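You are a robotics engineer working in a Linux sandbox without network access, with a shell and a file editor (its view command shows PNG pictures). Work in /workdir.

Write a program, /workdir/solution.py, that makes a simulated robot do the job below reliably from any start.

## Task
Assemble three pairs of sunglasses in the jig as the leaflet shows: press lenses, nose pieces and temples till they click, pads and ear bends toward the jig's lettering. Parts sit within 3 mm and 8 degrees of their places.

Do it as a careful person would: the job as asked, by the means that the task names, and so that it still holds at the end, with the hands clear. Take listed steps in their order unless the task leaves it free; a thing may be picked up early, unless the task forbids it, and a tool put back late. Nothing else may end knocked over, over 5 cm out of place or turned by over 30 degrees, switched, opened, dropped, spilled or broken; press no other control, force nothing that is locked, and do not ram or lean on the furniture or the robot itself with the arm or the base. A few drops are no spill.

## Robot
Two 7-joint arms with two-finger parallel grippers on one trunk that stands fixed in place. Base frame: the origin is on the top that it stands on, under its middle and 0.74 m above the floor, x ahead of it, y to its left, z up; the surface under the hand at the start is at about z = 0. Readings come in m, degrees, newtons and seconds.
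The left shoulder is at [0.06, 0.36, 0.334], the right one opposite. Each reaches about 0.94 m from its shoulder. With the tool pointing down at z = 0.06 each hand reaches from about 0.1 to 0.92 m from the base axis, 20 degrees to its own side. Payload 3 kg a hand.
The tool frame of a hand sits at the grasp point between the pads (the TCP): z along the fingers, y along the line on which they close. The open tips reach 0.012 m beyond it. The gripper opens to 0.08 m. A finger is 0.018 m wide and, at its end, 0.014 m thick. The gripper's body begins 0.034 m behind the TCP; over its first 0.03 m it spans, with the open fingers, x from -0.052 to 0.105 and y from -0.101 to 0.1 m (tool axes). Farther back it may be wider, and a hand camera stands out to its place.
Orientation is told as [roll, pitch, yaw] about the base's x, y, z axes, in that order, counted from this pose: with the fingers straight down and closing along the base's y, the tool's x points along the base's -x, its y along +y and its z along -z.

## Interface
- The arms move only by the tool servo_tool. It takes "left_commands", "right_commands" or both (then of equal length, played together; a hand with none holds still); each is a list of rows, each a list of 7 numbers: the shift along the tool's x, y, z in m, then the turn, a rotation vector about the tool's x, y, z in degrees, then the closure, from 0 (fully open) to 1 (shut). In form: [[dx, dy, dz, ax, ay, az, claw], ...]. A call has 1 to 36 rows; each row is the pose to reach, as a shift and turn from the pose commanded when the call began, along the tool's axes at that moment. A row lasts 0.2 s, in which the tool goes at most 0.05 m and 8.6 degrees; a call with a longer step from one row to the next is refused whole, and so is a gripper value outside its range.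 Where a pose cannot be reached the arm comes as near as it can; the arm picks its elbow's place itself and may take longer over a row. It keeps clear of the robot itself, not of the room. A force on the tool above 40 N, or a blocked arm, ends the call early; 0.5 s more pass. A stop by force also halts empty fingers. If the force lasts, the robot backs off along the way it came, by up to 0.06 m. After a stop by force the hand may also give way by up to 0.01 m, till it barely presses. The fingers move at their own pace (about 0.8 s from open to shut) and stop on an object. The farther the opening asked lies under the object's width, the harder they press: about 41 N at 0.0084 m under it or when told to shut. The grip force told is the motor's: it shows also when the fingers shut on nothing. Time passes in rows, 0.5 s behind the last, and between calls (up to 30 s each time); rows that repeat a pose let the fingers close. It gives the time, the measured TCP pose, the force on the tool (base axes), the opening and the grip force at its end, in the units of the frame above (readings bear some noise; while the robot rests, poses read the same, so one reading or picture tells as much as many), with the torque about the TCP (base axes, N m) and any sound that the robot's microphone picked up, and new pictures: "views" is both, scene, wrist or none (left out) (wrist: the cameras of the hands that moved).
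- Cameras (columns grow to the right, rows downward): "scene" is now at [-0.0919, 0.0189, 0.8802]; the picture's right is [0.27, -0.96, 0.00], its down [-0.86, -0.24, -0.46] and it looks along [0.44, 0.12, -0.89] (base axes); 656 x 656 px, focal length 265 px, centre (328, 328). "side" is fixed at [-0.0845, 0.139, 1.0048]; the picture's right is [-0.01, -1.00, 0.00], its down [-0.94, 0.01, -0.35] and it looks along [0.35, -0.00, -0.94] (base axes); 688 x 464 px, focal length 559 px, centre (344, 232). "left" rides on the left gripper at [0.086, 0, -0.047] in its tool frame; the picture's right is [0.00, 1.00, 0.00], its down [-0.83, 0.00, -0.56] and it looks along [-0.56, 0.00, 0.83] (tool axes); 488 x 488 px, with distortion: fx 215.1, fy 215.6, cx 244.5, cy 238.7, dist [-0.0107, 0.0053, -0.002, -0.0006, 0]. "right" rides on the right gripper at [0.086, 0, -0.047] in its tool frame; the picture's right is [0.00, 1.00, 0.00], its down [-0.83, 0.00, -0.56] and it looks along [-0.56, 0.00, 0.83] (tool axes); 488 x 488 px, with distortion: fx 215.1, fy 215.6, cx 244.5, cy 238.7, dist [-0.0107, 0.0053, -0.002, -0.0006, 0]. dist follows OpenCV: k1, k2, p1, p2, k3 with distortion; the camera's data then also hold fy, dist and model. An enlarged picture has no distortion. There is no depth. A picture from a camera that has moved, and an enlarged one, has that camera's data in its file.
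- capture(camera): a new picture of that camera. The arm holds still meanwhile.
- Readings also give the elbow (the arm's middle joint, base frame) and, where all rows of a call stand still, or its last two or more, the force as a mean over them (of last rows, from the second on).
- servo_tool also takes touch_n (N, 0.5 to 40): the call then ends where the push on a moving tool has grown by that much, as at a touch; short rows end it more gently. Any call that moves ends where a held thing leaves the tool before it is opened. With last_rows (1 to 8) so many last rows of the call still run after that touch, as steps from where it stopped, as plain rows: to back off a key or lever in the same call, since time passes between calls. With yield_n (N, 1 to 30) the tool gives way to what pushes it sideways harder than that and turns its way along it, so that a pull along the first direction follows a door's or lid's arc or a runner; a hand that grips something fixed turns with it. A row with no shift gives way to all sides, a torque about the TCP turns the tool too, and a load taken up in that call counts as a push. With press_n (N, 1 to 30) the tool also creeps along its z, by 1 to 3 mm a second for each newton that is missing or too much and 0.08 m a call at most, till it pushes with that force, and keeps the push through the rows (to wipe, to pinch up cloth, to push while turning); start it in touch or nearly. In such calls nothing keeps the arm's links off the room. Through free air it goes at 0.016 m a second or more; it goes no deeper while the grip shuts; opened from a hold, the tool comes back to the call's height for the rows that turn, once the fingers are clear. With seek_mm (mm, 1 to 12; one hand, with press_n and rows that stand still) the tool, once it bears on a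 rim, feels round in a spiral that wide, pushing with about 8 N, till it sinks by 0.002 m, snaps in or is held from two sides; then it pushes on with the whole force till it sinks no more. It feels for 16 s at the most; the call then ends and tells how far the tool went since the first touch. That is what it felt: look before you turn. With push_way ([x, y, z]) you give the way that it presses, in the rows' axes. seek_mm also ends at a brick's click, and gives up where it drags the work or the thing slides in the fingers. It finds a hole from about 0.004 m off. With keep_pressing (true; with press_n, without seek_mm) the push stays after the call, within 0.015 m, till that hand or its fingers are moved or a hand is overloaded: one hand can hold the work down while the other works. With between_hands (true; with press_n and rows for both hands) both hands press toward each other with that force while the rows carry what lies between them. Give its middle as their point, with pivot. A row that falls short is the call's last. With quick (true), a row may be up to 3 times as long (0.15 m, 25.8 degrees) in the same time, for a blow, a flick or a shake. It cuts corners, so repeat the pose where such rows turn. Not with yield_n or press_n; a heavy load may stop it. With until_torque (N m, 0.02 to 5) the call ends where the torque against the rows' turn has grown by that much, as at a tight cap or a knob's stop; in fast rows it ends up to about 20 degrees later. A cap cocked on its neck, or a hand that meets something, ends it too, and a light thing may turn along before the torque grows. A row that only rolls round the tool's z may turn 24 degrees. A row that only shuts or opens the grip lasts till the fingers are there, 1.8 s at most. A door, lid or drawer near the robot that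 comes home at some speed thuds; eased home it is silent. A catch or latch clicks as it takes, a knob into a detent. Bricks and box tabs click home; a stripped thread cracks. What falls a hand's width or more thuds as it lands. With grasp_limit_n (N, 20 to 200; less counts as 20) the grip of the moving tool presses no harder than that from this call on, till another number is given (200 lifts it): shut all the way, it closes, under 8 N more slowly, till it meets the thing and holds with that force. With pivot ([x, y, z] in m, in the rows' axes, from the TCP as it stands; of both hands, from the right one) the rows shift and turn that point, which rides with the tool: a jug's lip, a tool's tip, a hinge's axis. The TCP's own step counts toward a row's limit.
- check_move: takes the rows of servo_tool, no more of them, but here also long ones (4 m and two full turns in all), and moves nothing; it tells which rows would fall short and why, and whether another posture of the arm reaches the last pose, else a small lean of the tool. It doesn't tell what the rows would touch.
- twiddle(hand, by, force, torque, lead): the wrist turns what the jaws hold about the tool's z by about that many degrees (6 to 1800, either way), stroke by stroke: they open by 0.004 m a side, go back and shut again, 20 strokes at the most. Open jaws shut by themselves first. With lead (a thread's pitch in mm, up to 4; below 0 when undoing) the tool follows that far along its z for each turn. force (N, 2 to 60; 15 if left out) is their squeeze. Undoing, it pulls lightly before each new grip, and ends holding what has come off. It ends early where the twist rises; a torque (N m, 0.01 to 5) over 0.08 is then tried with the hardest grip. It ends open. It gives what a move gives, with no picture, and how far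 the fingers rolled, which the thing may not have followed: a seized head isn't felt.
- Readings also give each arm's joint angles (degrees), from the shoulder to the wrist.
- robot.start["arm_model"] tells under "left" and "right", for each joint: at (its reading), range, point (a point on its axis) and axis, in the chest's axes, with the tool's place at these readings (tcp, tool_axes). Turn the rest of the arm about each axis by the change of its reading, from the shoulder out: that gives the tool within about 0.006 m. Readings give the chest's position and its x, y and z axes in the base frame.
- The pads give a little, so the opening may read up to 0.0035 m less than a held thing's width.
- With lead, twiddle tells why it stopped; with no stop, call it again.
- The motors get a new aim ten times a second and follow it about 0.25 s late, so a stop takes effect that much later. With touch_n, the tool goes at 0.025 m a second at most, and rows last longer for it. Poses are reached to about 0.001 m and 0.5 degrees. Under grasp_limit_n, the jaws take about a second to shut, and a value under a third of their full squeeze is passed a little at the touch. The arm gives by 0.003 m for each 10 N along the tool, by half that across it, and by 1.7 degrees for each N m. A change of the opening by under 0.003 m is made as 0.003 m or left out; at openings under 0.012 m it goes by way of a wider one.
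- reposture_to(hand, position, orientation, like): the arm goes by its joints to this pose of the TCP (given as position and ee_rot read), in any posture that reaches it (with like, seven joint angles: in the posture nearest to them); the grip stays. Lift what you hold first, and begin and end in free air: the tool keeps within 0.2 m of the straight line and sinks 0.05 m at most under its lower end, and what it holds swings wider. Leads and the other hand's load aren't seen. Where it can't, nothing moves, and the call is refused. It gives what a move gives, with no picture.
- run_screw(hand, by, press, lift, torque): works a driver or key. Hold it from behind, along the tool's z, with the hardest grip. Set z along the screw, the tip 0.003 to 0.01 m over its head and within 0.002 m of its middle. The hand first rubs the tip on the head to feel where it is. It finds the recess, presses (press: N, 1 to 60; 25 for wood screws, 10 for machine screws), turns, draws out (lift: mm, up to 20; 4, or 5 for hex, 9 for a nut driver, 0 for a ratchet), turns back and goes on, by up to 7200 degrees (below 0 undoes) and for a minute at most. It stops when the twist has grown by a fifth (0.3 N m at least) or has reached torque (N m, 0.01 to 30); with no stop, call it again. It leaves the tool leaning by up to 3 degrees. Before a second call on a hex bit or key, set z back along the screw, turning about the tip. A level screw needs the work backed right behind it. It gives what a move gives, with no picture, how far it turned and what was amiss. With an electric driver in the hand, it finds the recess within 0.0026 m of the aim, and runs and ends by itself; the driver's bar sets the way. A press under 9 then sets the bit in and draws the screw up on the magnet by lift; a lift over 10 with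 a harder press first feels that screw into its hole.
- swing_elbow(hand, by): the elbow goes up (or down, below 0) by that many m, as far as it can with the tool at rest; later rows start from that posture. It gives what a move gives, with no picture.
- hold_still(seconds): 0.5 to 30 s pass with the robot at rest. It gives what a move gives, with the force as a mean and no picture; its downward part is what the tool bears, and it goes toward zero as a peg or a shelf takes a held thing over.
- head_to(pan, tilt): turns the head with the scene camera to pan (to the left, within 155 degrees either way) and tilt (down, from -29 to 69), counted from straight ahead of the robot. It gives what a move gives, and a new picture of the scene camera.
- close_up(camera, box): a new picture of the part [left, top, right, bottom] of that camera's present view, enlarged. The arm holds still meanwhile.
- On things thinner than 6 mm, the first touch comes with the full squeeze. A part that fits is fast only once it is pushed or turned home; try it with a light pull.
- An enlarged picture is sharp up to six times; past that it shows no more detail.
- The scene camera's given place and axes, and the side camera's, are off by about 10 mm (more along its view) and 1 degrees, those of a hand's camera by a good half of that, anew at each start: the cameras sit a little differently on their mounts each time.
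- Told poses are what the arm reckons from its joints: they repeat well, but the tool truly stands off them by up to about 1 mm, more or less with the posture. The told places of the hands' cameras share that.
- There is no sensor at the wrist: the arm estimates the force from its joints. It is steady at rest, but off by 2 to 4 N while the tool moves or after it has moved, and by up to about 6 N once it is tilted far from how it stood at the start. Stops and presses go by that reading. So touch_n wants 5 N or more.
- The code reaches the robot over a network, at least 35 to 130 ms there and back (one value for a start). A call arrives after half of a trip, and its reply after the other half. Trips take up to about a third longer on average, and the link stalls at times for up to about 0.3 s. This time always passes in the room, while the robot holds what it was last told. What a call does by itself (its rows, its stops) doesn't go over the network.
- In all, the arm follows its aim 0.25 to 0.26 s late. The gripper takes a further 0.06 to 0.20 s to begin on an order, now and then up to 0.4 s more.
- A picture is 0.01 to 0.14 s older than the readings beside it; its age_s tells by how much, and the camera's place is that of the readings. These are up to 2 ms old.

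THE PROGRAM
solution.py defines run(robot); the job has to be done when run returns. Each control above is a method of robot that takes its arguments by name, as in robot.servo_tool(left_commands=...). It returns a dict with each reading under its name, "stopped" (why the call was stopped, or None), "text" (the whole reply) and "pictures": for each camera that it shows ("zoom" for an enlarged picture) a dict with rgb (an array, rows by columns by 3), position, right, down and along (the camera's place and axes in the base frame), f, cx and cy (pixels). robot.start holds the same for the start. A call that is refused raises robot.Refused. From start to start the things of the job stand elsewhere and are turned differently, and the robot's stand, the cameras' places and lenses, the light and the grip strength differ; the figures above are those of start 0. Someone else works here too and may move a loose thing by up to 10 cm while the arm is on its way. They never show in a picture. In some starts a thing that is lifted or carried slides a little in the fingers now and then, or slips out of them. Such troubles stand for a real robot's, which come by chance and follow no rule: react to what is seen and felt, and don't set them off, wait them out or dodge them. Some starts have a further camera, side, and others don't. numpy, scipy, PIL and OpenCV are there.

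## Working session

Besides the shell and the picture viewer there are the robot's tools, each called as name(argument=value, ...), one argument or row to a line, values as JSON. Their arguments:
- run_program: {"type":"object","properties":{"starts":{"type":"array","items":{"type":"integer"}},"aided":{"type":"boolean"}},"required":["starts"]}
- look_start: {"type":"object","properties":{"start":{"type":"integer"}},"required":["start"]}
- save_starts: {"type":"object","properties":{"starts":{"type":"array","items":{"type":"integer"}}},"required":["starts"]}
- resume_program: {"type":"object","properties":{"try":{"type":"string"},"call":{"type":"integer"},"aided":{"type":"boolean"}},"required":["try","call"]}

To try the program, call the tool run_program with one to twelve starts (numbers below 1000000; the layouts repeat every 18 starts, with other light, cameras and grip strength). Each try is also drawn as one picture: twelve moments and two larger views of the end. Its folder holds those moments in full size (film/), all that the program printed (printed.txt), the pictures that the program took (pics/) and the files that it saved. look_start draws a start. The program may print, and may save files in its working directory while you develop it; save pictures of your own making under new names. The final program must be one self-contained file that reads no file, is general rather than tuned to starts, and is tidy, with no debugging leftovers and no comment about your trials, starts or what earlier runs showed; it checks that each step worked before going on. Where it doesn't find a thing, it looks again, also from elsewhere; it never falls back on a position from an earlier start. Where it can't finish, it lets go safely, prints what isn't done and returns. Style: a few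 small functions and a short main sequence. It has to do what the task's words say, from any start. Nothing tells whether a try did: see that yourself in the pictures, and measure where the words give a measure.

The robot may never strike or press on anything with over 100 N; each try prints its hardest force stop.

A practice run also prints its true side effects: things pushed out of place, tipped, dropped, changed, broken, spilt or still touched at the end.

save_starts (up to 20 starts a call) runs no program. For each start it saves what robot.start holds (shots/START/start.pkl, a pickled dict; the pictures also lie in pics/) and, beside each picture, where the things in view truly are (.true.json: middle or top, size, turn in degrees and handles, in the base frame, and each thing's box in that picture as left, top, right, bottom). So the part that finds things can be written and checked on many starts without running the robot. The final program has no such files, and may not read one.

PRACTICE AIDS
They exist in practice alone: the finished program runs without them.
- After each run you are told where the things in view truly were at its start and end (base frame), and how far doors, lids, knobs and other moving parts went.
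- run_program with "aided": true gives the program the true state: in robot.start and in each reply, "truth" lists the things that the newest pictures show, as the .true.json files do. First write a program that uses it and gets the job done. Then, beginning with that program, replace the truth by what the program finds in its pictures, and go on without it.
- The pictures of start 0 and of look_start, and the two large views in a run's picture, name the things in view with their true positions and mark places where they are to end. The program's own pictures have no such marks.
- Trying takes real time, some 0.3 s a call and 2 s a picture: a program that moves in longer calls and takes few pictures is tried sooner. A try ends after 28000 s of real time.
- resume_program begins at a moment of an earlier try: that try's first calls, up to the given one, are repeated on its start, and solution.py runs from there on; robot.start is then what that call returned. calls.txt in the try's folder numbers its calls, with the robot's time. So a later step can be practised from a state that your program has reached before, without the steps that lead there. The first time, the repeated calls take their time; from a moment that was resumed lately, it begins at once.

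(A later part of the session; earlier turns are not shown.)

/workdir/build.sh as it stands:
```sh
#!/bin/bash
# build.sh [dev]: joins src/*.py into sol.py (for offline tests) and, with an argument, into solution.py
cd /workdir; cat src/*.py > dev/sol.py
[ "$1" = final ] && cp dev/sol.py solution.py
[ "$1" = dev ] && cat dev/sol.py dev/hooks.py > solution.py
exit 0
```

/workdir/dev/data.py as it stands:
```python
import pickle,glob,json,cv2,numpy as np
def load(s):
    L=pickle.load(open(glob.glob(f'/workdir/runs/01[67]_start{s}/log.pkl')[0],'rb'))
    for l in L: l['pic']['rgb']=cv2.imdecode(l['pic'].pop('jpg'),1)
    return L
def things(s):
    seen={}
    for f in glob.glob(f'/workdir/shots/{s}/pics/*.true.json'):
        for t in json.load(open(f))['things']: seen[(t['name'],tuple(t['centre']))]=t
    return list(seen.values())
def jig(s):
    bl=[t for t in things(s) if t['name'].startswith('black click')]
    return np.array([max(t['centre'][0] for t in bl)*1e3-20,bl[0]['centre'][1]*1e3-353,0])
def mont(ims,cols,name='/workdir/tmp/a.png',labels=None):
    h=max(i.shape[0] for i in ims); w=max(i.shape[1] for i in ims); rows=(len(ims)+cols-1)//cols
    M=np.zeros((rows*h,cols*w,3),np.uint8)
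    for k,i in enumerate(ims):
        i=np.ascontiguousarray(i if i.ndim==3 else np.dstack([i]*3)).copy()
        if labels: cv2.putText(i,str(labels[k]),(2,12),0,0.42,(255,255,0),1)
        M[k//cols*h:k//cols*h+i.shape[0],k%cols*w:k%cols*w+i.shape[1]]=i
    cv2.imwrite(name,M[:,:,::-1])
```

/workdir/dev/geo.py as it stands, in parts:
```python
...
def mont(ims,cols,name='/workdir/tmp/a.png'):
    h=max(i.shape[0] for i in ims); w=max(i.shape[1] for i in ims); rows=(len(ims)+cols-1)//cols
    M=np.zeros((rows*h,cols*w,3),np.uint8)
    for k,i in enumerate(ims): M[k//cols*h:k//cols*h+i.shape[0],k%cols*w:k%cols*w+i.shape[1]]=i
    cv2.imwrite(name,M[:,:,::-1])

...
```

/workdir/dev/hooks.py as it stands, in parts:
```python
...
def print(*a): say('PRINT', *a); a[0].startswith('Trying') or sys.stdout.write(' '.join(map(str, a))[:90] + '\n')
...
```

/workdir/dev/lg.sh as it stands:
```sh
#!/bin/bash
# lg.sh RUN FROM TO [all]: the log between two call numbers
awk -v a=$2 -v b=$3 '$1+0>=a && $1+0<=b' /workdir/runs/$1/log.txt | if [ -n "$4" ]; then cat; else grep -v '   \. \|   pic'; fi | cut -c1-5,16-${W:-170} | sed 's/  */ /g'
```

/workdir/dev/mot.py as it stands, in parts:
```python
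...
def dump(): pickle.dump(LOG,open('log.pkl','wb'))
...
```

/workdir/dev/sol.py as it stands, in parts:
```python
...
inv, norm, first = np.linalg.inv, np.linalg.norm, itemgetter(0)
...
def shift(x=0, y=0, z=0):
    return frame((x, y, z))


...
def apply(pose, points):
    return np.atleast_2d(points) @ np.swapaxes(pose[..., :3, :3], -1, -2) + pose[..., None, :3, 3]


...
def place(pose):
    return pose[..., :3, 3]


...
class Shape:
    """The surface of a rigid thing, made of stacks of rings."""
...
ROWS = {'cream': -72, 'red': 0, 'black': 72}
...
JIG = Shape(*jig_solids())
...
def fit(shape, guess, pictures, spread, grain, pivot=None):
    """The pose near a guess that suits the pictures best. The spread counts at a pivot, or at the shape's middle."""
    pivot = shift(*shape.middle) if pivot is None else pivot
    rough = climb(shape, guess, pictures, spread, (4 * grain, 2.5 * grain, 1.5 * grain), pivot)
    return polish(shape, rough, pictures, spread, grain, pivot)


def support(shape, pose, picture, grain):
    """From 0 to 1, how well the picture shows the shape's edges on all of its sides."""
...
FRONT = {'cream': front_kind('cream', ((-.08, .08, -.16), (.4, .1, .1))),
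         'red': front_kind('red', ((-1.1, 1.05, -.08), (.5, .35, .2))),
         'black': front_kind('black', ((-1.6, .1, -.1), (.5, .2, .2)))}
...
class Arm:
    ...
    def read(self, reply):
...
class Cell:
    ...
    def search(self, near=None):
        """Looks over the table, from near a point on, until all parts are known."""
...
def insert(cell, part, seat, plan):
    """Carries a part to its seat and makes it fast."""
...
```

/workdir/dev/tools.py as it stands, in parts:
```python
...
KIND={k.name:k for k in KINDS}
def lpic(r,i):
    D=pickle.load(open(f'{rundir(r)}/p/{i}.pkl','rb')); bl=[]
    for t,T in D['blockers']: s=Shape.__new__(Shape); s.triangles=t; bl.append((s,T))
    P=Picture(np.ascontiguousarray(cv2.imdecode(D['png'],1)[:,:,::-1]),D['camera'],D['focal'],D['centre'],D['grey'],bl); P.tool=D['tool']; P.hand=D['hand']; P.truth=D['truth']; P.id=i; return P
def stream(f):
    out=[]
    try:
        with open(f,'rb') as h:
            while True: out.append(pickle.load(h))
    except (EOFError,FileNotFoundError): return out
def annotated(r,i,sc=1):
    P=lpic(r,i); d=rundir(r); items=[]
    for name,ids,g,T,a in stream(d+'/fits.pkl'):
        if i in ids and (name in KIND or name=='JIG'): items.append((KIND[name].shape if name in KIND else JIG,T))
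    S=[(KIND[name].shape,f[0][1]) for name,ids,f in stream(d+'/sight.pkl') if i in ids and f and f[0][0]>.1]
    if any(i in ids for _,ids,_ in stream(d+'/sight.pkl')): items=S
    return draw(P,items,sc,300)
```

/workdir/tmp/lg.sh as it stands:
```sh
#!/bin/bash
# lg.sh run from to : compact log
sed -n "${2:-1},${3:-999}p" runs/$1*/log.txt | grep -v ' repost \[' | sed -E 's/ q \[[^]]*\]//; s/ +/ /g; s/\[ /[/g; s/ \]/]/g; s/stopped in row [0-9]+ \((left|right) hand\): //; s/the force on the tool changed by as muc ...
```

View /workdir/tmp/a.png

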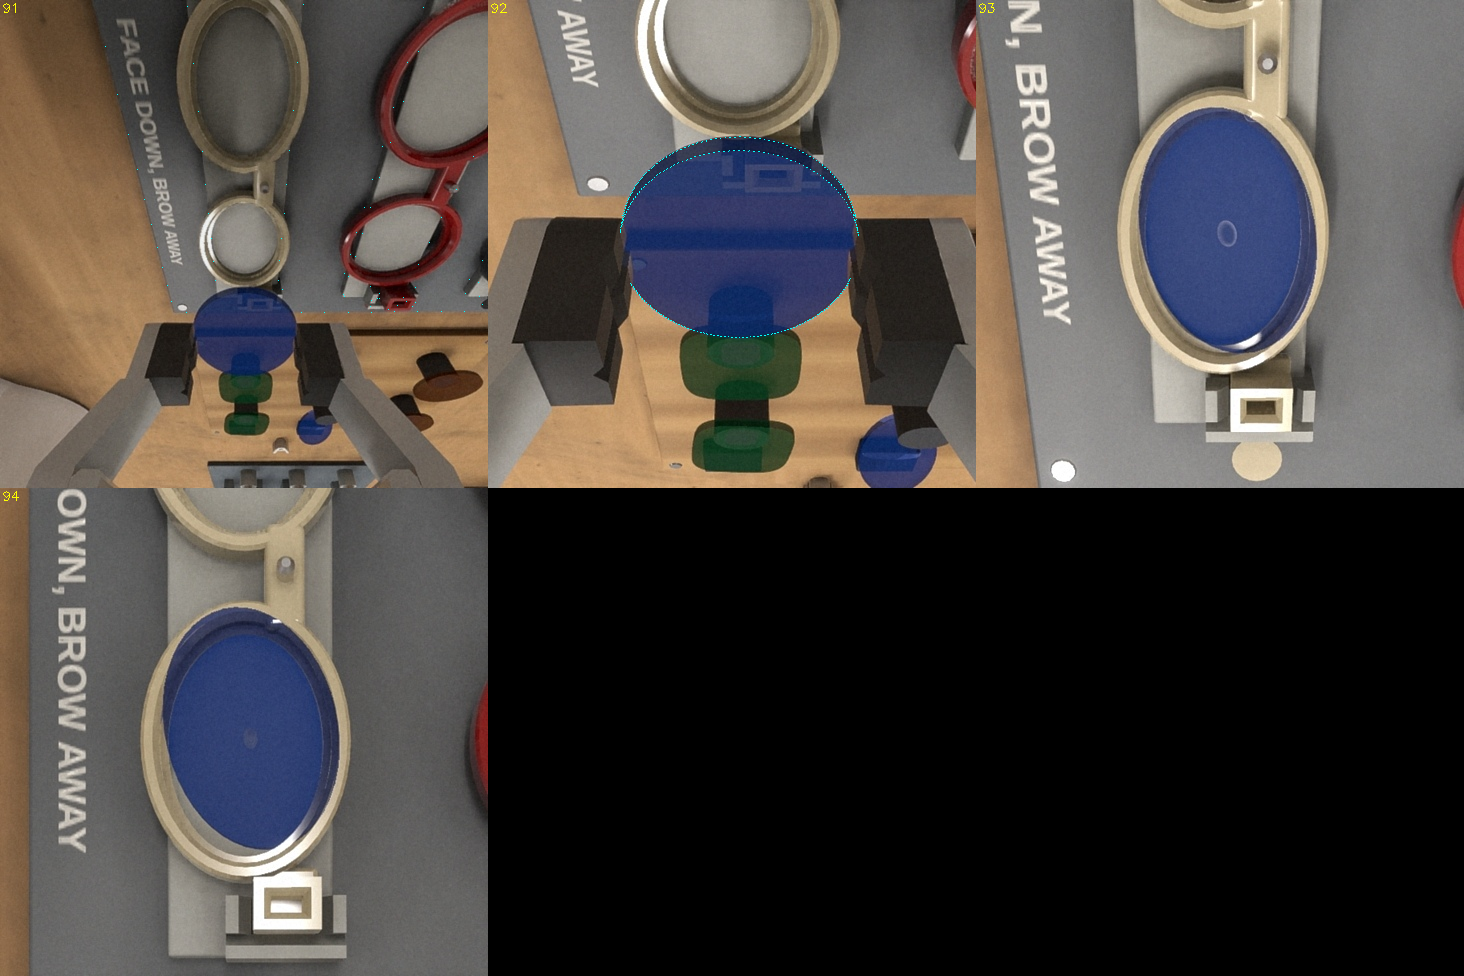

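```bash
cd /workdir; sed -n '300,308p' runs/025_start26/calls.txt | cut -c1-200; W=150 dev/lg.sh 025_start14 392 412 all; grep -n '^40[0-9]' runs/025_start14/calls.txt | cut -c1-140 | head
```

```text
300 556.9 s close_up
301 558.0 s servo_tool
302 560.4 s servo_tool
303 563.7 s servo_tool
304 564.9 s servo_tool
305 566.8 s servo_tool
306 567.7 s reposture_to
307 570.5 s servo_tool
308 571.4 s servo_tool
 392 . servo l [ 293.5 -215.1 75.5] [ 0 0 -96] F [ 2 -3 0] w50.5 
 393 . servo l {'touch_n': 8} [ 293.9 -215.5 53.3] [ 0 0 -96] F [ 1 -3 -1] w50.5 
 394 . servo l {'touch_n': 6} [ 293.8 -215.2 35.2] [ 0 0 -96] F [ 2 -3 -2] w50.5 
 395 . servo l {'grasp_limit_n': 22} [ 293.9 -215.2 35.2] [ 0 0 -96] F [ 2 -3 -2] w36.7 
 396 . servo l [ 293.6 -215.3 75.3] [ 0 0 -96] F [ 2 -2 -3] w36.7 
 397 . repos l [437.1 -11.9 72.6] [ 0 0 -90] F [ 2 -2 -3] w36.7 q[ 46 24 -1 131 1 26 -46] 
 398 pic 100 l
 398 fit JIG [100] [-0.2 -0.1 -0.2][-0. -0. -0.2] d [-0.2 -0.1 -0.2 -0. -0. -0.2] sup 0.26
 399 pic 101 l
 399 fit green lens [101] [ 70.9 -33.6 61. ][-0.4 0.2 -0.2] d [-1. -1.4 1.1 -0.6 0.2 -0.2] sup 0.84
 399 fit green lens [101] [ 70.9 -33.3 60.3][-2.8 0.3 -0.1] d [-0.9 -1.1 0.4 -3. 0.3 -0.1] sup 0.72
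 399 HOLD green lens [ 1.3 0.9 1.1 -0.2 0.6 -0.2]
 400 . servo l [438.1 -11.8 73.6] [ 0 1 -90] F [ 2 -3 -1] w36.7 
 401 . servo l {'touch_n': 8} [438.2 -11.7 43.1] [ 0 1 -90] F [ 1 -2 -1] w36.7 
 402 . servo l {'touch_n': 6} [438.1 -12.1 31.1] [ 0 1 -90] F [ 2 -2 -2] w36.7 STOP l changed by as much as was asked; the command
 402 GAP green lens 4.1
 403 . servo l [438.2 -11.3 30.4] [ 0 1 -90] F [ 2 -1 -2] w49.8 
 404 . servo l [437.6 -11.1 72.5] [ 0 1 -90] F [ 1 -4 -1] w49.8 
 405 . repos l [437.3 -12.4 75.5] [ 0 0 -90] F [ 2 -3 -2] w49.8 q[ 45 23 0 131 0 26 -46] 
 406 . servo l [437.3 -12.3 75.2] [ 0 0 -90] F [ 2 -3 -2] w0.0 
 407 . servo l [437.3 -12.3 75.3] [ 0 0 -90] F [ 2 -3 -2] w0.0 
 408 . servo l {'touch_n': 8} [437.7 -12.6 46.8] [ 0 0 -90] F [ 3 -3 -1] w0.0 
 409 . servo l {'touch_n': 6} [437.5 -13.1 34. ] [ 0 0 -90] F [ 3 -2 -1] w0.0 STOP l changed by as much as was asked; the commande
 410 . servo l {'press_n': 12} [437.6 -13.2 33.8] [ 0 0 -90] F [-2 2 13] w0.0 
 411 . servo l {'press_n': 18} [437.6 -13.4 34.5] [ 0 0 -90] F [ 4 -4 -1] w0.0 STOP ol passed its limit at 40 N (the readings are 
 412 . servo l [437.4 -13.2 75.3] [ 0 0 -90] F [ 3 -2 -2] w0.0 
 412 PRESSED green lens False
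400:400 753.8 s servo_tool
401:401 755.0 s servo_tool
402:402 757.0 s servo_tool
403:403 758.0 s reposture_to
404:404 760.6 s servo_tool
405:405 761.6 s servo_tool
406:406 764.0 s servo_tool
407:407 767.2 s servo_tool
408:408 768.6 s servo_tool
409:409 769.7 s servo_tool
```

```bash
cd /workdir; cat > solution.py <<'E'
import numpy as np, pickle, cv2
def run(robot):
    w = robot.start['left_gripper_width']; k = 0
    def pic():
        nonlocal k
        r = robot.close_up(camera='left', box=[154, 190, 334, 370]); k += 1
        cv2.imwrite(f'e{k}.png', r['pictures']['zoom']['rgb'][:, :, ::-1])
        print(k, [(t['centre'], t['yaw'], t['tilt']) for t in r.get('truth', []) if 'lens' in t['name'] and t['centre'][2] < .024 and t['centre'][1] > -.2][:3])
    pic()
    for o in (w + .003, w + .007, w + .013):
        r = robot.servo_tool(left_commands=[[0, 0, 0, 0, 0, 0, 1 - o / .08]] * 2); print(r['left_position'], r['left_gripper_width']); pic()
    robot.servo_tool(left_commands=[[0, 0, -.008 * i, 0, 0, 0, 1 - o / .08] for i in range(1, 4)]); pic()
E
```

```text
(no output)
```

resume_program(
  try="025_start26",
  call=303,
  aided=true,
)

```text
start 26: the program ran to its end; ended at 569 s after 9 calls; force stops 0; side effects: none; picture: runs/026_start26/film.png
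truly, at the start (base frame, m): black sunglass front middle [0.461, 0.12, 0.021], turned -121.0 degrees; red sunglass front middle [0.18, -0.2, 0.006], turned -82.0 degrees; cream sunglass front middle [0.374, -0.034, 0.023], turned -11.0 degrees; square green lens middle [0.293, -0.24, 0.024], turned -90.0 degrees; black click-in temple middle [0.385, 0.273, 0.078], turned 180.0 degrees; square green lens middle [0.293, -0.311, 0.024], turned -96.0 degrees; black click-in temple middle [0.345, 0.273, 0.078], turned 180.0 degrees; nose piece middle [0.499, -0.211, 0.005], turned -159.0 degrees; round brown lens middle [0.437, -0.24, 0.024], turned -90.0 degrees; red click-in temple middle [0.305, 0.273, 0.078], turned 180.0 degrees; round brown lens middle [0.432, -0.312, 0.024], turned -89.0 degrees; red click-in temple middle [0.265, 0.273, 0.078], turned 180.0 degrees; nose piece middle [0.432, -0.102, 0.018], turned -170.0 degrees; oval blue lens middle [0.365, -0.24, 0.024], turned -90.0 degrees; cream click-in temple middle [0.465, 0.273, 0.078], turned 180.0 degrees; oval blue lens middle [0.362, -0.357, 0.013], turned -96.0 degrees
truly, at the end (base frame, m): black sunglass front middle [0.437, -0.08, 0.019], turned -90.0 degrees; red sunglass front middle [0.365, -0.08, 0.019], turned -90.0 degrees; cream sunglass front middle [0.293, -0.08, 0.019], turned -90.0 degrees; square green lens middle [0.293, -0.24, 0.024], turned -90.0 degrees; black click-in temple middle [0.385, 0.273, 0.078], turned 180.0 degrees; square green lens middle [0.293, -0.311, 0.024], turned -96.0 degrees; black click-in temple middle [0.345, 0.273, 0.078], turned 180.0 degrees; nose piece middle [0.499, -0.211, 0.005], turned -159.0 degrees; round brown lens middle [0.437,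 -0.24, 0.024], turned -90.0 degrees; red click-in temple middle [0.305, 0.273, 0.078], turned 180.0 degrees; round brown lens middle [0.432, -0.312, 0.024], turned -89.0 degrees; red click-in temple middle [0.265, 0.273, 0.078], turned 180.0 degrees; nose piece middle [0.2, 0.06, 0.005], turned -135.0 degrees; oval blue lens middle [0.293, -0.116, 0.019], turned -104.0 degrees; cream click-in temple middle [0.465, 0.273, 0.078], turned 180.0 degrees; oval blue lens middle [0.362, -0.357, 0.013], turned -96.0 degrees
1 [([0.294, -0.114, 0.02], -89.0, 1)]
[0.2934, -0.1129, 0.0314] 0.035
2 [([0.294, -0.116, 0.019], -105.0, 1)]
[0.2934, -0.1129, 0.0314] 0.04
3 [([0.294, -0.116, 0.019], -105.0, 2)]
[0.2934, -0.1129, 0.0313] 0.046
4 [([0.293, -0.116, 0.019], -104.0, 2)]
5 [([0.293, -0.116, 0.019], -104.0, 2)]
```

```bash
cd /workdir; python - <<'E'
import sys; sys.path.insert(0,'/workdir/dev')
from tools import *
mont([cv2.imread(f'runs/026_start26/e{k}.png')[:,:,::-1].copy() for k in (1,2,3)],3)
E
```

```text
(no output)
```

View /workdir/tmp/a.png

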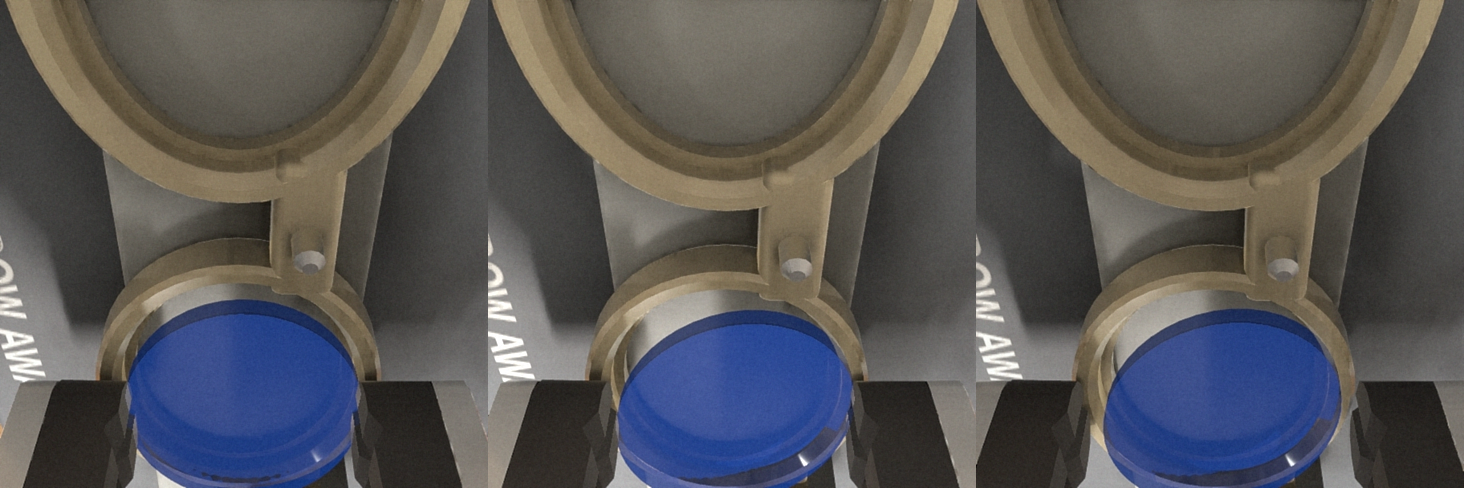

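```bash
cd /workdir; cat > solution.py <<'E'
import numpy as np, pickle, cv2
def run(robot):
    w = robot.start['left_gripper_width']
    def pic():
        r = robot.close_up(camera='left', box=[154, 190, 334, 370])
        return [(t['centre'], t['yaw'], t['tilt']) for t in r.get('truth', []) if 'lens' in t['name'] and t['centre'][2] < .024 and t['centre'][1] > -.2][:3]
    for o in (-.002, 0, .0006, .0012, .002, .004):
        r = robot.servo_tool(left_commands=[[0, 0, 0, 0, 0, 0, 1 - (w + o) / .08]] * 2); print(o, r['left_gripper_width'], r['left_finger_force'], pic())
E
```

```text
(no output)
```

resume_program(
  try="025_start26",
  call=303,
  aided=true,
)

```text
start 26: the program ran to its end; ended at 571 s after 12 calls; force stops 0; side effects: none; picture: runs/027_start26/film.png
truly, at the start (base frame, m): black sunglass front middle [0.461, 0.12, 0.021], turned -121.0 degrees; red sunglass front middle [0.18, -0.2, 0.006], turned -82.0 degrees; cream sunglass front middle [0.374, -0.034, 0.023], turned -11.0 degrees; square green lens middle [0.293, -0.24, 0.024], turned -90.0 degrees; black click-in temple middle [0.385, 0.273, 0.078], turned 180.0 degrees; square green lens middle [0.293, -0.311, 0.024], turned -96.0 degrees; black click-in temple middle [0.345, 0.273, 0.078], turned 180.0 degrees; nose piece middle [0.499, -0.211, 0.005], turned -159.0 degrees; round brown lens middle [0.437, -0.24, 0.024], turned -90.0 degrees; red click-in temple middle [0.305, 0.273, 0.078], turned 180.0 degrees; round brown lens middle [0.432, -0.312, 0.024], turned -89.0 degrees; red click-in temple middle [0.265, 0.273, 0.078], turned 180.0 degrees; nose piece middle [0.432, -0.102, 0.018], turned -170.0 degrees; oval blue lens middle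 [0.365, -0.24, 0.024], turned -90.0 degrees; cream click-in temple middle [0.465, 0.273, 0.078], turned 180.0 degrees; oval blue lens middle [0.362, -0.357, 0.013], turned -96.0 degrees
truly, at the end (base frame, m): black sunglass front middle [0.437, -0.08, 0.019], turned -90.0 degrees; red sunglass front middle [0.365, -0.08, 0.019], turned -90.0 degrees; cream sunglass front middle [0.293, -0.08, 0.019], turned -90.0 degrees; square green lens middle [0.293, -0.24, 0.024], turned -90.0 degrees; black click-in temple middle [0.385, 0.273, 0.078], turned 180.0 degrees; square green lens middle [0.293, -0.311, 0.024], turned -96.0 degrees; black click-in temple middle [0.345, 0.273, 0.078], turned 180.0 degrees; nose piece middle [0.499, -0.211, 0.005], turned -159.0 degrees; round brown lens middle [0.437, -0.24, 0.024], turned -90.0 degrees; red click-in temple middle [0.305, 0.273, 0.078], turned 180.0 degrees; round brown lens middle [0.432, -0.312, 0.024], turned -89.0 degrees; red click-in temple middle [0.265, 0.273, 0.078], turned 180.0 degrees; nose piece middle [0.2, 0.06, 0.005], turned -135.0 degrees; oval blue lens middle [0.293, -0.113, 0.017], turned -90.0 degrees; cream click-in temple middle [0.465, 0.273, 0.078], turned 180.0 degrees; oval blue lens middle [0.362, -0.357, 0.013], turned -96.0 degrees
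-0.002 0.0328 19.8 [([0.294, -0.114, 0.02], -89.0, 1)]
0 0.0328 0.1 [([0.294, -0.113, 0.017], -90.0, 0)]
0.0006 0.0328 0.1 [([0.294, -0.113, 0.017], -90.0, 0)]
0.0012 0.0328 0.1 [([0.294, -0.113, 0.017], -90.0, 0)]
0.002 0.0357 0.0 [([0.293, -0.113, 0.017], -90.0, 0)]
0.004 0.0357 0.0 [([0.293, -0.113, 0.017], -90.0, 0)]
```

```bash
cd /workdir
cat > solution.py <<'E'
import numpy as np, pickle, cv2
def run(robot):
    w = robot.start['left_gripper_width']; k = 0
    def pic():
        nonlocal k
        r = robot.close_up(camera='left', box=[154, 190, 334, 370]); k += 1
        cv2.imwrite(f'e{k}.png', r['pictures']['zoom']['rgb'][:, :, ::-1])
        return [(t['centre'], t['yaw'], t['tilt']) for t in r.get('truth', []) if 'green lens' in t['name'] and t['centre'][2] < .024][:3]
    print(pic())
    for o in (0, .013):
        r = robot.servo_tool(left_commands=[[0, 0, 0, 0, 0, 0, 1 - (w + o) / .08]] * 2); print(o, r['left_gripper_width'], r['left_finger_force'], pic())
E
```

```text
(no output)
```

resume_program(
  try="025_start14",
  call=400,
  aided=true,
)

```text
start 14: the program ran to its end; ended at 747 s after 5 calls; force stops 0; side effects: none; picture: runs/028_start14/film.png
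truly, at the start (base frame, m): black sunglass front middle [0.433, -0.018, 0.019], turned 105.0 degrees; red sunglass front middle [0.2, 0.215, 0.009], turned 160.0 degrees; cream sunglass front middle [0.301, 0.077, 0.024], turned 37.0 degrees; square green lens middle [0.296, -0.147, 0.024], turned -93.0 degrees; black click-in temple middle [0.385, 0.373, 0.078], turned -180.0 degrees; square green lens middle [0.295, -0.215, 0.024], turned -96.0 degrees; black click-in temple middle [0.345, 0.373, 0.078], turned -180.0 degrees; nose piece middle [0.309, 0.03, 0.018], turned -163.0 degrees; round brown lens middle [0.437, -0.14, 0.024], turned -90.0 degrees; red click-in temple middle [0.305, 0.373, 0.078], turned -180.0 degrees; round brown lens middle [0.437, -0.212, 0.024], turned -90.0 degrees; red click-in temple middle [0.265, 0.373, 0.078], turned -180.0 degrees; nose piece middle [0.247, -0.335, 0.005], turned 128.0 degrees; oval blue lens middle [0.364, -0.144, 0.024], turned -93.0 degrees; cream click-in temple middle [0.465, 0.373, 0.078], turned -180.0 degrees; oval blue lens middle [0.366, -0.219, 0.024], turned -84.0 degrees
truly, at the end (base frame, m): black sunglass front middle [0.437, 0.02, 0.019], turned -90.0 degrees; red sunglass front middle [0.365, 0.02, 0.019], turned -90.0 degrees; cream sunglass front middle [0.293, 0.02, 0.019], turned -90.0 degrees; square green lens middle [0.296, -0.147, 0.024], turned -93.0 degrees; black click-in temple middle [0.385, 0.373, 0.078], turned -180.0 degrees; square green lens middle [0.436, -0.013, 0.017], turned -90.0 degrees; black click-in temple middle [0.345, 0.373, 0.078], turned -180.0 degrees; nose piece middle [0.2, -0.04, 0.005], turned -179.0 degrees; round brown lens middle [0.365,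 0.053, 0.016], turned -128.0 degrees; red click-in temple middle [0.305, 0.373, 0.078], turned -180.0 degrees; round brown lens middle [0.365, -0.013, 0.016], turned -110.0 degrees; red click-in temple middle [0.265, 0.373, 0.078], turned -180.0 degrees; nose piece middle [0.247, -0.335, 0.005], turned 128.0 degrees; oval blue lens middle [0.293, -0.013, 0.016], turned -91.0 degrees; cream click-in temple middle [0.465, 0.373, 0.078], turned -180.0 degrees; oval blue lens middle [0.293, 0.053, 0.017], turned -91.0 degrees
[([0.438, -0.011, 0.021], -90.0, 1)]
0 0.0367 0.1 [([0.437, -0.012, 0.017], -90.0, 1)]
0.013 0.0498 0.1 [([0.436, -0.013, 0.017], -90.0, 0)]
```

```bash
cd /workdir; cat > tmp/st2.py <<'E'
import re,glob,sys,numpy as np
np.set_printoptions(suppress=True,linewidth=170,precision=2)
from collections import defaultdict
H=defaultdict(list); J=defaultdict(list)
for r in sys.argv[1:]:
  for f in sorted(glob.glob(f'/workdir/runs/{r}*/log.txt')):
    j=None
    for l in open(f):
        if 'fit JIG' in l: 
            m=re.search(r'\] d \[(.*?)\] sup (\S+)',l); jj=np.array(m[1].split()+[m[2]],float); j=jj if j is None or not 'temple' in last else j
        if ' plan ' in l: last=l; j=None
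        if 'HOLD' in l:
            m=re.search(r'HOLD (.*?) \[(.*?)\]',l); k=m[1] if 'lens' in m[1] else m[1].split()[-1]; h=np.array(m[2].split(),float); H[k].append(h); J[k].append(j); j=None
            if np.abs(h[:3]).max()>1 and 'lens' in k: print(f.split('/')[-2],l.split()[0],k,h)
for k in H:
    h=np.array(H[k]); j=np.array(J[k]); print(k,len(h)); print('  hold med',np.median(h,0),'mad',1.48*np.median(abs(h-np.median(h,0)),0),'max',abs(h).max(0))
    print('  jig  med',np.median(j,0),'mad',1.48*np.median(abs(j-np.median(j,0)),0),'max',abs(j).max(0))
E
python tmp/st2.py 024 025
```

```text
Traceback (most recent call last):
  File "/workdir/tmp/st2.py", line 10, in <module>
    m=re.search(r'\] d \[(.*?)\] sup (\S+)',l); jj=np.array(m[1].split()+[m[2]],float); j=jj if j is None or not 'temple' in last else j
                                                                                                                             ^^^^
NameError: name 'last' is not defined. Did you mean: 'list'?
```

```bash
cd /workdir; sed -i "s/^    j=None$/    j=None; last=''/" tmp/st2.py; python tmp/st2.py 024 025
```

```text
024_start19 413 green lens [ 0.4 -0.2 -2.4  0.5  0.3 -0.1]
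024_start21 275 brown lens [-1.2  0.7 -0.4  0.1  2.7  0.2]
024_start22 401 brown lens [-1.1  0.2 -0.3  0.1  2.3  1. ]
024_start24 283 blue lens [-1.2 -0.9  0.1 -0.   0.2  0.4]
024_start28 280 blue lens [-1.3 -0.1  0.2 -0.2  0.2  1. ]
024_start28 341 blue lens [-1.1 -0.5 -0.3  0.3  0.3 -0.3]
024_start35 344 brown lens [-1.4 -0.  -0.4 -0.2  2.9  0.3]
025_start12 448 brown lens [-1.2  1.4 -0.5  0.2  2.3  0.1]
025_start14 368 brown lens [ 0.4  1.2 -0.1 -0.6  0.3  0.5]
025_start14 399 green lens [ 1.3  0.9  1.1 -0.2  0.6 -0.2]
025_start24 466 brown lens [-1.1  0.3 -0.3  0.3  3.   0.5]
025_start25 501 blue lens [-0.2  1.1  0.   0.2 -0.5 -0.6]
025_start27 362 brown lens [-1.3  0.2 -0.3 -0.2  0.4  0.4]
025_start31 606 blue lens [ 1.2 -0.3  0.1 -0.2  0.  -0.9]
025_start31 697 brown lens [-1.4 -0.9 -0.2 -0.1  2.8 -1.9]
025_start34 465 green lens [ 1.6 -0.7  0.1 -0.1  0.4  0.1]
025_start35 472 green lens [ 1.5  0.   0.  -0.2  0.7  0. ]Traceback (most recent call last):
  File "/workdir/tmp/st2.py", line 16, in <module>
    h=np.array(H[k]); j=np.array(J[k]); print(k,len(h)); print('  hold med',np.median(h,0),'mad',1.48*np.median(abs(h-np.median(h,0)),0),'max',abs(h).max(0))
                        ~~~~~~~~^^^^^^
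ValueError: setting an array element with a sequence. The requested array has an inhomogeneous shape after 1 dimensions. The detected shape was (76,) + inhomogeneous part.
```

```bash
cd /workdir; sed -i "s/J\[k\].append(j); j=None/J[k].append(j if j is not None else np.zeros(7)); j=None/; s/^            if np.abs(h\[:3\]).max()>1.*//" tmp/st2.py; python tmp/st2.py 024 025
```

```text
front 76
  hold med [-0.1  0.   0.1  0.   0.   0. ] mad [0.59 0.44 0.44 0.15 0.44 0.3 ] max [4.2 1.3 1.9 1.5 2.6 3.5]
  jig  med [ 0.    0.1  -0.1   0.    0.    0.    0.59] mad [0.59 0.3  0.3  0.   0.15 0.   0.09] max [1.6  1.7  1.3  0.2  0.3  0.4  0.81]
blue lens 39
  hold med [ 0.   0.1  0.1 -0.1 -0.1  0.1] mad [0.44 0.44 0.3  0.15 0.44 0.44] max [1.3 1.1 0.8 0.7 7.1 1.3]
  jig  med [0.   0.   0.   0.   0.   0.   0.38] mad [0.   0.15 0.   0.   0.   0.   0.31] max [1.5  1.6  0.9  0.2  0.1  0.4  0.59]
brown lens 36
  hold med [-0.2   0.2  -0.2   0.05  0.3   0.1 ] mad [0.59 0.37 0.44 0.37 0.89 0.59] max [1.4 1.4 0.8 1.4 3.4 2. ]
  jig  med [0.  0.  0.  0.  0.  0.  0.4] mad [0.15 0.15 0.07 0.   0.   0.   0.24] max [1.2  2.1  1.3  0.1  0.1  0.3  0.59]
green lens 41
  hold med [ 0.1  0.2 -0.1 -0.1  0.5  0. ] mad [0.44 0.3  0.3  0.3  0.44 0.3 ] max [1.6 0.9 2.4 1.2 3.1 0.7]
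  jig  med [0. 0. 0. 0. 0. 0. 0.] mad [0. 0. 0. 0. 0. 0. 0.] max [1.5  1.7  0.8  0.2  0.1  0.5  0.53]
piece 47
  hold med [ 0.   0.2  0.   0.  -0.8  0. ] mad [0.59 0.59 0.44 0.59 1.63 1.04] max [3.1 1.1 2.  1.2 5.4 4.3]
  jig  med [0. 0. 0. 0. 0. 0. 0.] mad [0. 0. 0. 0. 0. 0. 0.] max [1.9 3.  1.7 0.2 0.2 0.4 0.6]
temple 48
  hold med [-0.2  0.2  0.4  0.1 -0.2  0.1] mad [1.33 0.44 0.74 0.15 0.67 0.44] max [5.3 1.  8.2 1.  2.4 1.4]
  jig  med [0.   0.   0.   0.   0.   0.   0.46] mad [0.07 0.07 0.   0.   0.   0.   0.3 ] max [1.2 1.1 0.9 0.1 0.2 0.3 0.7]
```

```bash
cd /workdir; cat > tmp/st3.py <<'E'
import sys; sys.path.insert(0,'/workdir/dev')
from tools import *
import re
from collections import defaultdict
R=defaultdict(list)
JT={0:(365,20),1:(365,20),4:(365,20),7:(365,20),14:(365,20),2:(365,-80),3:(365,-80),8:(365,-80),12:(365,-80),17:(365,-80),5:(315,-80),9:(315,-80),6:(315,170),10:(315,270),11:(365,-30),16:(365,-30),13:(365,220),15:(365,120)}
for r in sys.argv[1:]:
  for d in sorted(glob.glob(f'/workdir/runs/{r}*')):
    F=stream(d+'/fits.pkl'); jt=np.array(JT[int(d.split('start')[1])%18])
    sup={int(m[1]):float(m[2]) for m in re.finditer(r'fit JIG \[(\d+)\].*sup (\S+)',open(d+'/log.txt').read())}
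    for i,(name,ids,g,T,a) in enumerate(F[:-2]):
        if name=='JIG' and a[0][0]==1.2 and F[i+1][0] in KIND and len(F[i+1][4])==3:
            k=KIND[F[i+1][0]]; _,pid,pg,pT,_=F[i+1]; D=pickle.load(open(f'{d}/p/{pid[0]}.pkl','rb'))
            mid=lambda X: apply(X,k.shape.middle)[0]
            key=k.name.replace(' front',' sunglass')
            tr=[t for t in D['truth'] or [] if key in t['name'] and norm(np.array(t['centre'])*1e3-mid(pg))<8]
            if not tr: continue
            true=np.array(tr[0]['centre'])[:2]*1e3-jt
            at=mid(pg).copy(); at[2]=15
            je=(apply(T@inv(g),at)[0]-at)[:2]*(sup.get(ids[0],0)>.3)
            nominal=mid(pg)[:2]-place(g)[:2]; he=(mid(pT)-mid(pg))[:2]
            ax=D['tool'][:2,:2]
            R[k.name.split()[-1]].append(np.r_[(true-nominal)@ax,he@ax,-je@ax,sup.get(ids[0],0)])
for k,v in R.items():
    v=np.array(v); print(k,len(v),'jig used',(v[:,6]>.3).mean().round(2))
    for ax in (0,1):
        y,X=v[:,ax],v[:,[2+ax,4+ax]]; w=np.linalg.lstsq(X,y,rcond=None)[0]
        f=lambda w:'%.2f/%.1f'%(np.sqrt(np.mean((y-X@w)**2)),abs(y-X@w).max())
        print('  tool','xy'[ax],'none',f([0,0]),'hold',f([1,0]),'jig',f([0,1]),'both',f([1,1]),'half',f([.5,.5]),'best',w,f(w))
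pickle.dump(dict(R),open('/workdir/tmp/R.pkl','wb'))
E
python tmp/st3.py 024 025
```

```text
front 50 jig used 0.92
  tool x none 1.72/6.6 hold 0.89/3.3 jig 1.67/6.4 both 0.76/3.4 half 1.17/4.8 best [1.3  0.94] 0.68/2.5
  tool y none 0.63/1.7 hold 0.66/1.6 jig 0.68/2.0 both 0.58/1.8 half 0.56/1.4 best [0.69 0.63] 0.56/1.6
piece 20 jig used 0.8
  tool x none 1.59/4.0 hold 1.04/3.0 jig 1.58/4.0 both 1.02/3.0 half 1.21/3.3 best [1.21 0.56] 0.98/2.9
  tool y none 0.42/1.0 hold 0.61/1.1 jig 0.44/1.0 both 0.60/1.5 half 0.38/0.7 best [0.16 0.48] 0.34/0.7
lens 55 jig used 0.98
  tool x none 0.79/1.7 hold 0.86/2.1 jig 0.86/3.7 both 0.85/3.8 half 0.68/2.7 best [0.42 0.46] 0.68/2.6
  tool y none 0.70/2.1 hold 0.79/2.0 jig 0.61/1.7 both 0.39/1.3 half 0.47/1.2 best [0.88 0.94] 0.39/1.1
```

```bash
cd /workdir; W=150 dev/lg.sh 025_start27 385 402 | grep -v sight; python - <<'E'
import pickle,numpy as np
np.set_printoptions(suppress=True,linewidth=170,precision=1)
v=np.array(pickle.load(open('/workdir/tmp/R.pkl','rb'))['lens']); r=v[:,0]-v[:,2]-v[:,4]
print(np.c_[v[:,[0,2,4]],r,v[:,6]*10][np.argsort(-abs(r))[:10]])
E
```

```text
 385 fit green lens [96] [ -66.4 -156.9 24.1][-0.1 0.1 1.8] d [-0.5 0.2 0. 0.2 -0.1 -0. ] sup 0.95
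 392 fit JIG [97] [-0.2 -1.7 0.4][ 0.1 -0.1 -0. ] d [-0.2 -1.7 0.4 0.1 -0.1 -0. ] sup 0.43
 393 fit green lens [98] [ 72. -32.4 60.5][-0.1 -0.2 0.1] d [-0.2 0.5 -0. -0.2 -0.2 -0. ] sup 0.79
 393 fit green lens [98] [ 72. -32.3 60.7][ 0. -0.3 0.1] d [-0.2 0.7 0.1 -0.1 -0.3 -0.1] sup 0.80
 393 HOLD green lens [-0.5 0.2 0. 0.2 0.2 -0. ]
 396 GAP green lens 4.4
[[-1.6  0.1  2.1 -3.8  4. ]
 [ 1.4 -0.3 -0.3  2.   5.3]
 [ 0.8  0.5  1.7 -1.3  4.3]
 [ 0.2  0.1 -1.2  1.3  5.8]
 [-1.  -0.2  0.4 -1.2  3.8]
 [-0.9  1.2 -0.9 -1.2  5.3]
 [ 0.1  0.3 -1.5  1.2  4.8]
 [-1.5 -1.7 -1.1  1.2  4.6]
 [-0.3  0.4  0.4 -1.2  5.7]
 [ 0.6 -1.   0.4  1.1  5.3]]
```

```bash
cd /workdir; ./build.sh; cat > tmp/st4.py <<'E'
import sys; sys.path.insert(0,'/workdir/dev')
from tools import *
import re
JT={0:(365,20),1:(365,20),4:(365,20),7:(365,20),14:(365,20),2:(365,-80),3:(365,-80),8:(365,-80),12:(365,-80),17:(365,-80),5:(315,-80),9:(315,-80),6:(315,170),10:(315,270),11:(365,-30),16:(365,-30),13:(365,220),15:(365,120)}
def join(items):
    s=Shape.__new__(Shape)
    mv=lambda A,T,n: np.concatenate([A[:,:n]@T[:3,:3].T+T[:3,3],A[:,n:]@T[:3,:3].T],1)
    s.quads=np.vstack([mv(a.quads,T,4) for a,T in items]); s.edges=np.vstack([mv(a.edges,T,2) for a,T in items]); s.triangles=np.vstack([mv(a.triangles,T,3) for a,T in items])
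    c=s.quads[:,0]; s.middle=(c.min(0)+c.max(0))/2; s.radius=norm(c-s.middle,axis=1).max(); return s
FR=[(FRONT[c].shape,shift(r,0,13)) for c,r in ROWS.items()]
BOTH=join([(JIG,np.eye(4))]+FR); FRS=join(FR)
out=[]
for r in sys.argv[2:]:
  for d in sorted(glob.glob(f'/workdir/runs/{r}*')):
    F=stream(d+'/fits.pkl'); jt=np.array(JT[int(d.split('start')[1])%18])
    for i,(name,ids,g,T,a) in enumerate(F[:-2]):
        if name=='JIG' and a[0][0]==1.2 and F[i+1][0] in KIND and len(F[i+1][4])==3 and 'front' not in F[i+1][0]:
            k=KIND[F[i+1][0]]; _,pid,pg,pT,_=F[i+1]; D=pickle.load(open(f'{d}/p/{pid[0]}.pkl','rb'))
            mid=lambda X: apply(X,k.shape.middle)[0]
            at=mid(pg).copy(); at[2]=17; rel=apply(inv(g),at)[0]
            if abs(rel[0])>90 or abs(rel[1])>40: continue
            tr=[t for t in D['truth'] or [] if k.name in t['name'] and norm(np.array(t['centre'])*1e3-mid(pg))<8]
            true=np.array(tr[0]['centre'])[:2]*1e3-jt if tr else np.full(2,np.nan)
            P=lpic(d,ids[0]); ax=D['tool'][:2,:2]; sp=(1.2,1.2,.5,.15,.15,.3,0); res=[]
            def add(shape,T,pose0=g): res.extend([*(-(apply(T@inv(pose0),at)[0]-at)[:2]@ax),support(shape,T,P,.45)])
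            add(JIG,T)
            add(BOTH,fit(BOTH,g,[P],sp,.45))
            add(FRS,fit(FRS,g,[P],sp,.4))
            s,T0=min(FR,key=lambda f:abs(f[1][0,3]-rel[0])); add(s,fit(s,g@T0,[P],sp,.3),g@T0)
            P.blockers=P.blockers+[(FRS,g)]; add(JIG,fit(JIG,g,[P],sp,.55))
            out.append((k.name,d,ids[0],np.r_[(true-(mid(pg)[:2]-place(g)[:2]))@ax,(mid(pT)-mid(pg))[:2]@ax,res]))
pickle.dump(out,open(f'/workdir/tmp/R{sys.argv[1]}.pkl','wb'))
E
export OMP_NUM_THREADS=1; time (python tmp/st4.py a 024 & python tmp/st4.py b 025; wait)
cat > tmp/st5.py <<'E'
import pickle,numpy as np
np.set_printoptions(suppress=True,linewidth=170,precision=2)
O=pickle.load(open('/workdir/tmp/Ra.pkl','rb'))+pickle.load(open('/workdir/tmp/Rb.pkl','rb'))
for kind in ('lens','nose'):
    A=np.array([o[3] for o in O if kind in o[0]]); v=A[~np.isnan(A[:,0])]; print(kind,len(A),len(v))
    for j,name in enumerate(('jig','both','fronts','front','jig+bl')):
        s=name.ljust(7)+' sup %.2f min %.2f'%(np.median(A[:,6+3*j]),A[:,6+3*j].min())
        for ax in (0,1):
            y,X=v[:,ax],v[:,[2+ax,4+3*j+ax]]; w=np.linalg.lstsq(X,y,rcond=None)[0]
            f=lambda w:'%.2f/%.1f'%(np.sqrt(np.mean((y-X@w)**2)),abs(y-X@w).max())
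            s+=' | sd %.2f max %.1f jig %s both %s best %s %s'%(A[:,4+3*j+ax].std(),abs(A[:,4+3*j+ax]).max(),f([0,1]),f([1,1]),w,f(w))
        print(s)
E
python tmp/st5.py
```

```text
lens 55 55
jig     sup 0.47 min 0.29 | sd 0.75 max 2.1 jig 0.86/3.7 both 0.84/3.8 best [0.43 0.46] 0.68/2.6 | sd 0.67 max 1.6 jig 0.61/1.7 both 0.38/0.9 best [0.91 0.96] 0.37/0.9
both    sup 0.55 min 0.34 | sd 0.62 max 1.8 jig 0.67/1.8 both 0.66/2.0 best [0.48 0.76] 0.56/1.8 | sd 0.67 max 1.6 jig 0.74/2.4 both 0.47/1.9 best [1.04 0.92] 0.47/1.8
fronts  sup 0.54 min 0.36 | sd 0.61 max 1.9 jig 0.62/1.8 both 0.63/1.4 best [0.47 0.84] 0.53/1.3 | sd 0.67 max 1.6 jig 0.75/3.1 both 0.58/2.6 best [0.73 0.69] 0.55/2.4
front   sup 0.63 min 0.52 | sd 0.70 max 1.9 jig 0.60/1.7 both 0.60/1.3 best [0.46 0.77] 0.48/1.2 | sd 0.68 max 1.7 jig 0.65/1.5 both 0.38/0.9 best [1.01 0.99] 0.38/0.9
jig+bl  sup 0.54 min 0.15 | sd 0.71 max 2.6 jig 0.78/2.7 both 0.82/2.3 best [0.39 0.53] 0.65/1.6 | sd 0.70 max 1.7 jig 0.62/1.6 both 0.44/1.9 best [0.75 0.84] 0.42/1.4
nose 16 12
jig     sup 0.50 min 0.38 | sd 0.52 max 1.7 jig 1.53/3.5 both 1.23/3.0 best [1.3  0.85] 1.21/2.9 | sd 0.35 max 1.1 jig 0.45/1.0 both 0.47/0.9 best [0.36 0.59] 0.35/0.6
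both    sup 0.55 min 0.31 | sd 0.66 max 1.8 jig 1.43/3.1 both 1.13/2.6 best [1.41 1.42] 1.09/2.3 | sd 0.45 max 0.9 jig 0.50/1.0 both 0.48/0.8 best [0.37 0.49] 0.35/0.5
fronts  sup 0.54 min 0.40 | sd 0.48 max 1.8 jig 1.54/3.2 both 1.34/2.7 best [ 0.97 -0.36] 1.24/3.2 | sd 0.46 max 1.5 jig 0.69/1.5 both 0.55/1.0 best [0.4  0.29] 0.38/0.7
front   sup 0.57 min 0.34 | sd 1.00 max 2.5 jig 1.57/3.5 both 1.31/3.0 best [1.13 0.45] 1.15/3.0 | sd 0.86 max 1.8 jig 0.78/1.7 both 0.89/1.5 best [0.2  0.27] 0.32/0.6
jig+bl  sup 0.58 min 0.52 | sd 0.51 max 1.6 jig 1.52/3.5 both 1.21/3.1 best [1.37 1.04] 1.19/2.9 | sd 0.34 max 1.2 jig 0.47/1.0 both 0.44/0.7 best [0.41 0.59] 0.34/0.5
real	0m53.789s
user	0m57.444s
sys	0m2.266s
```

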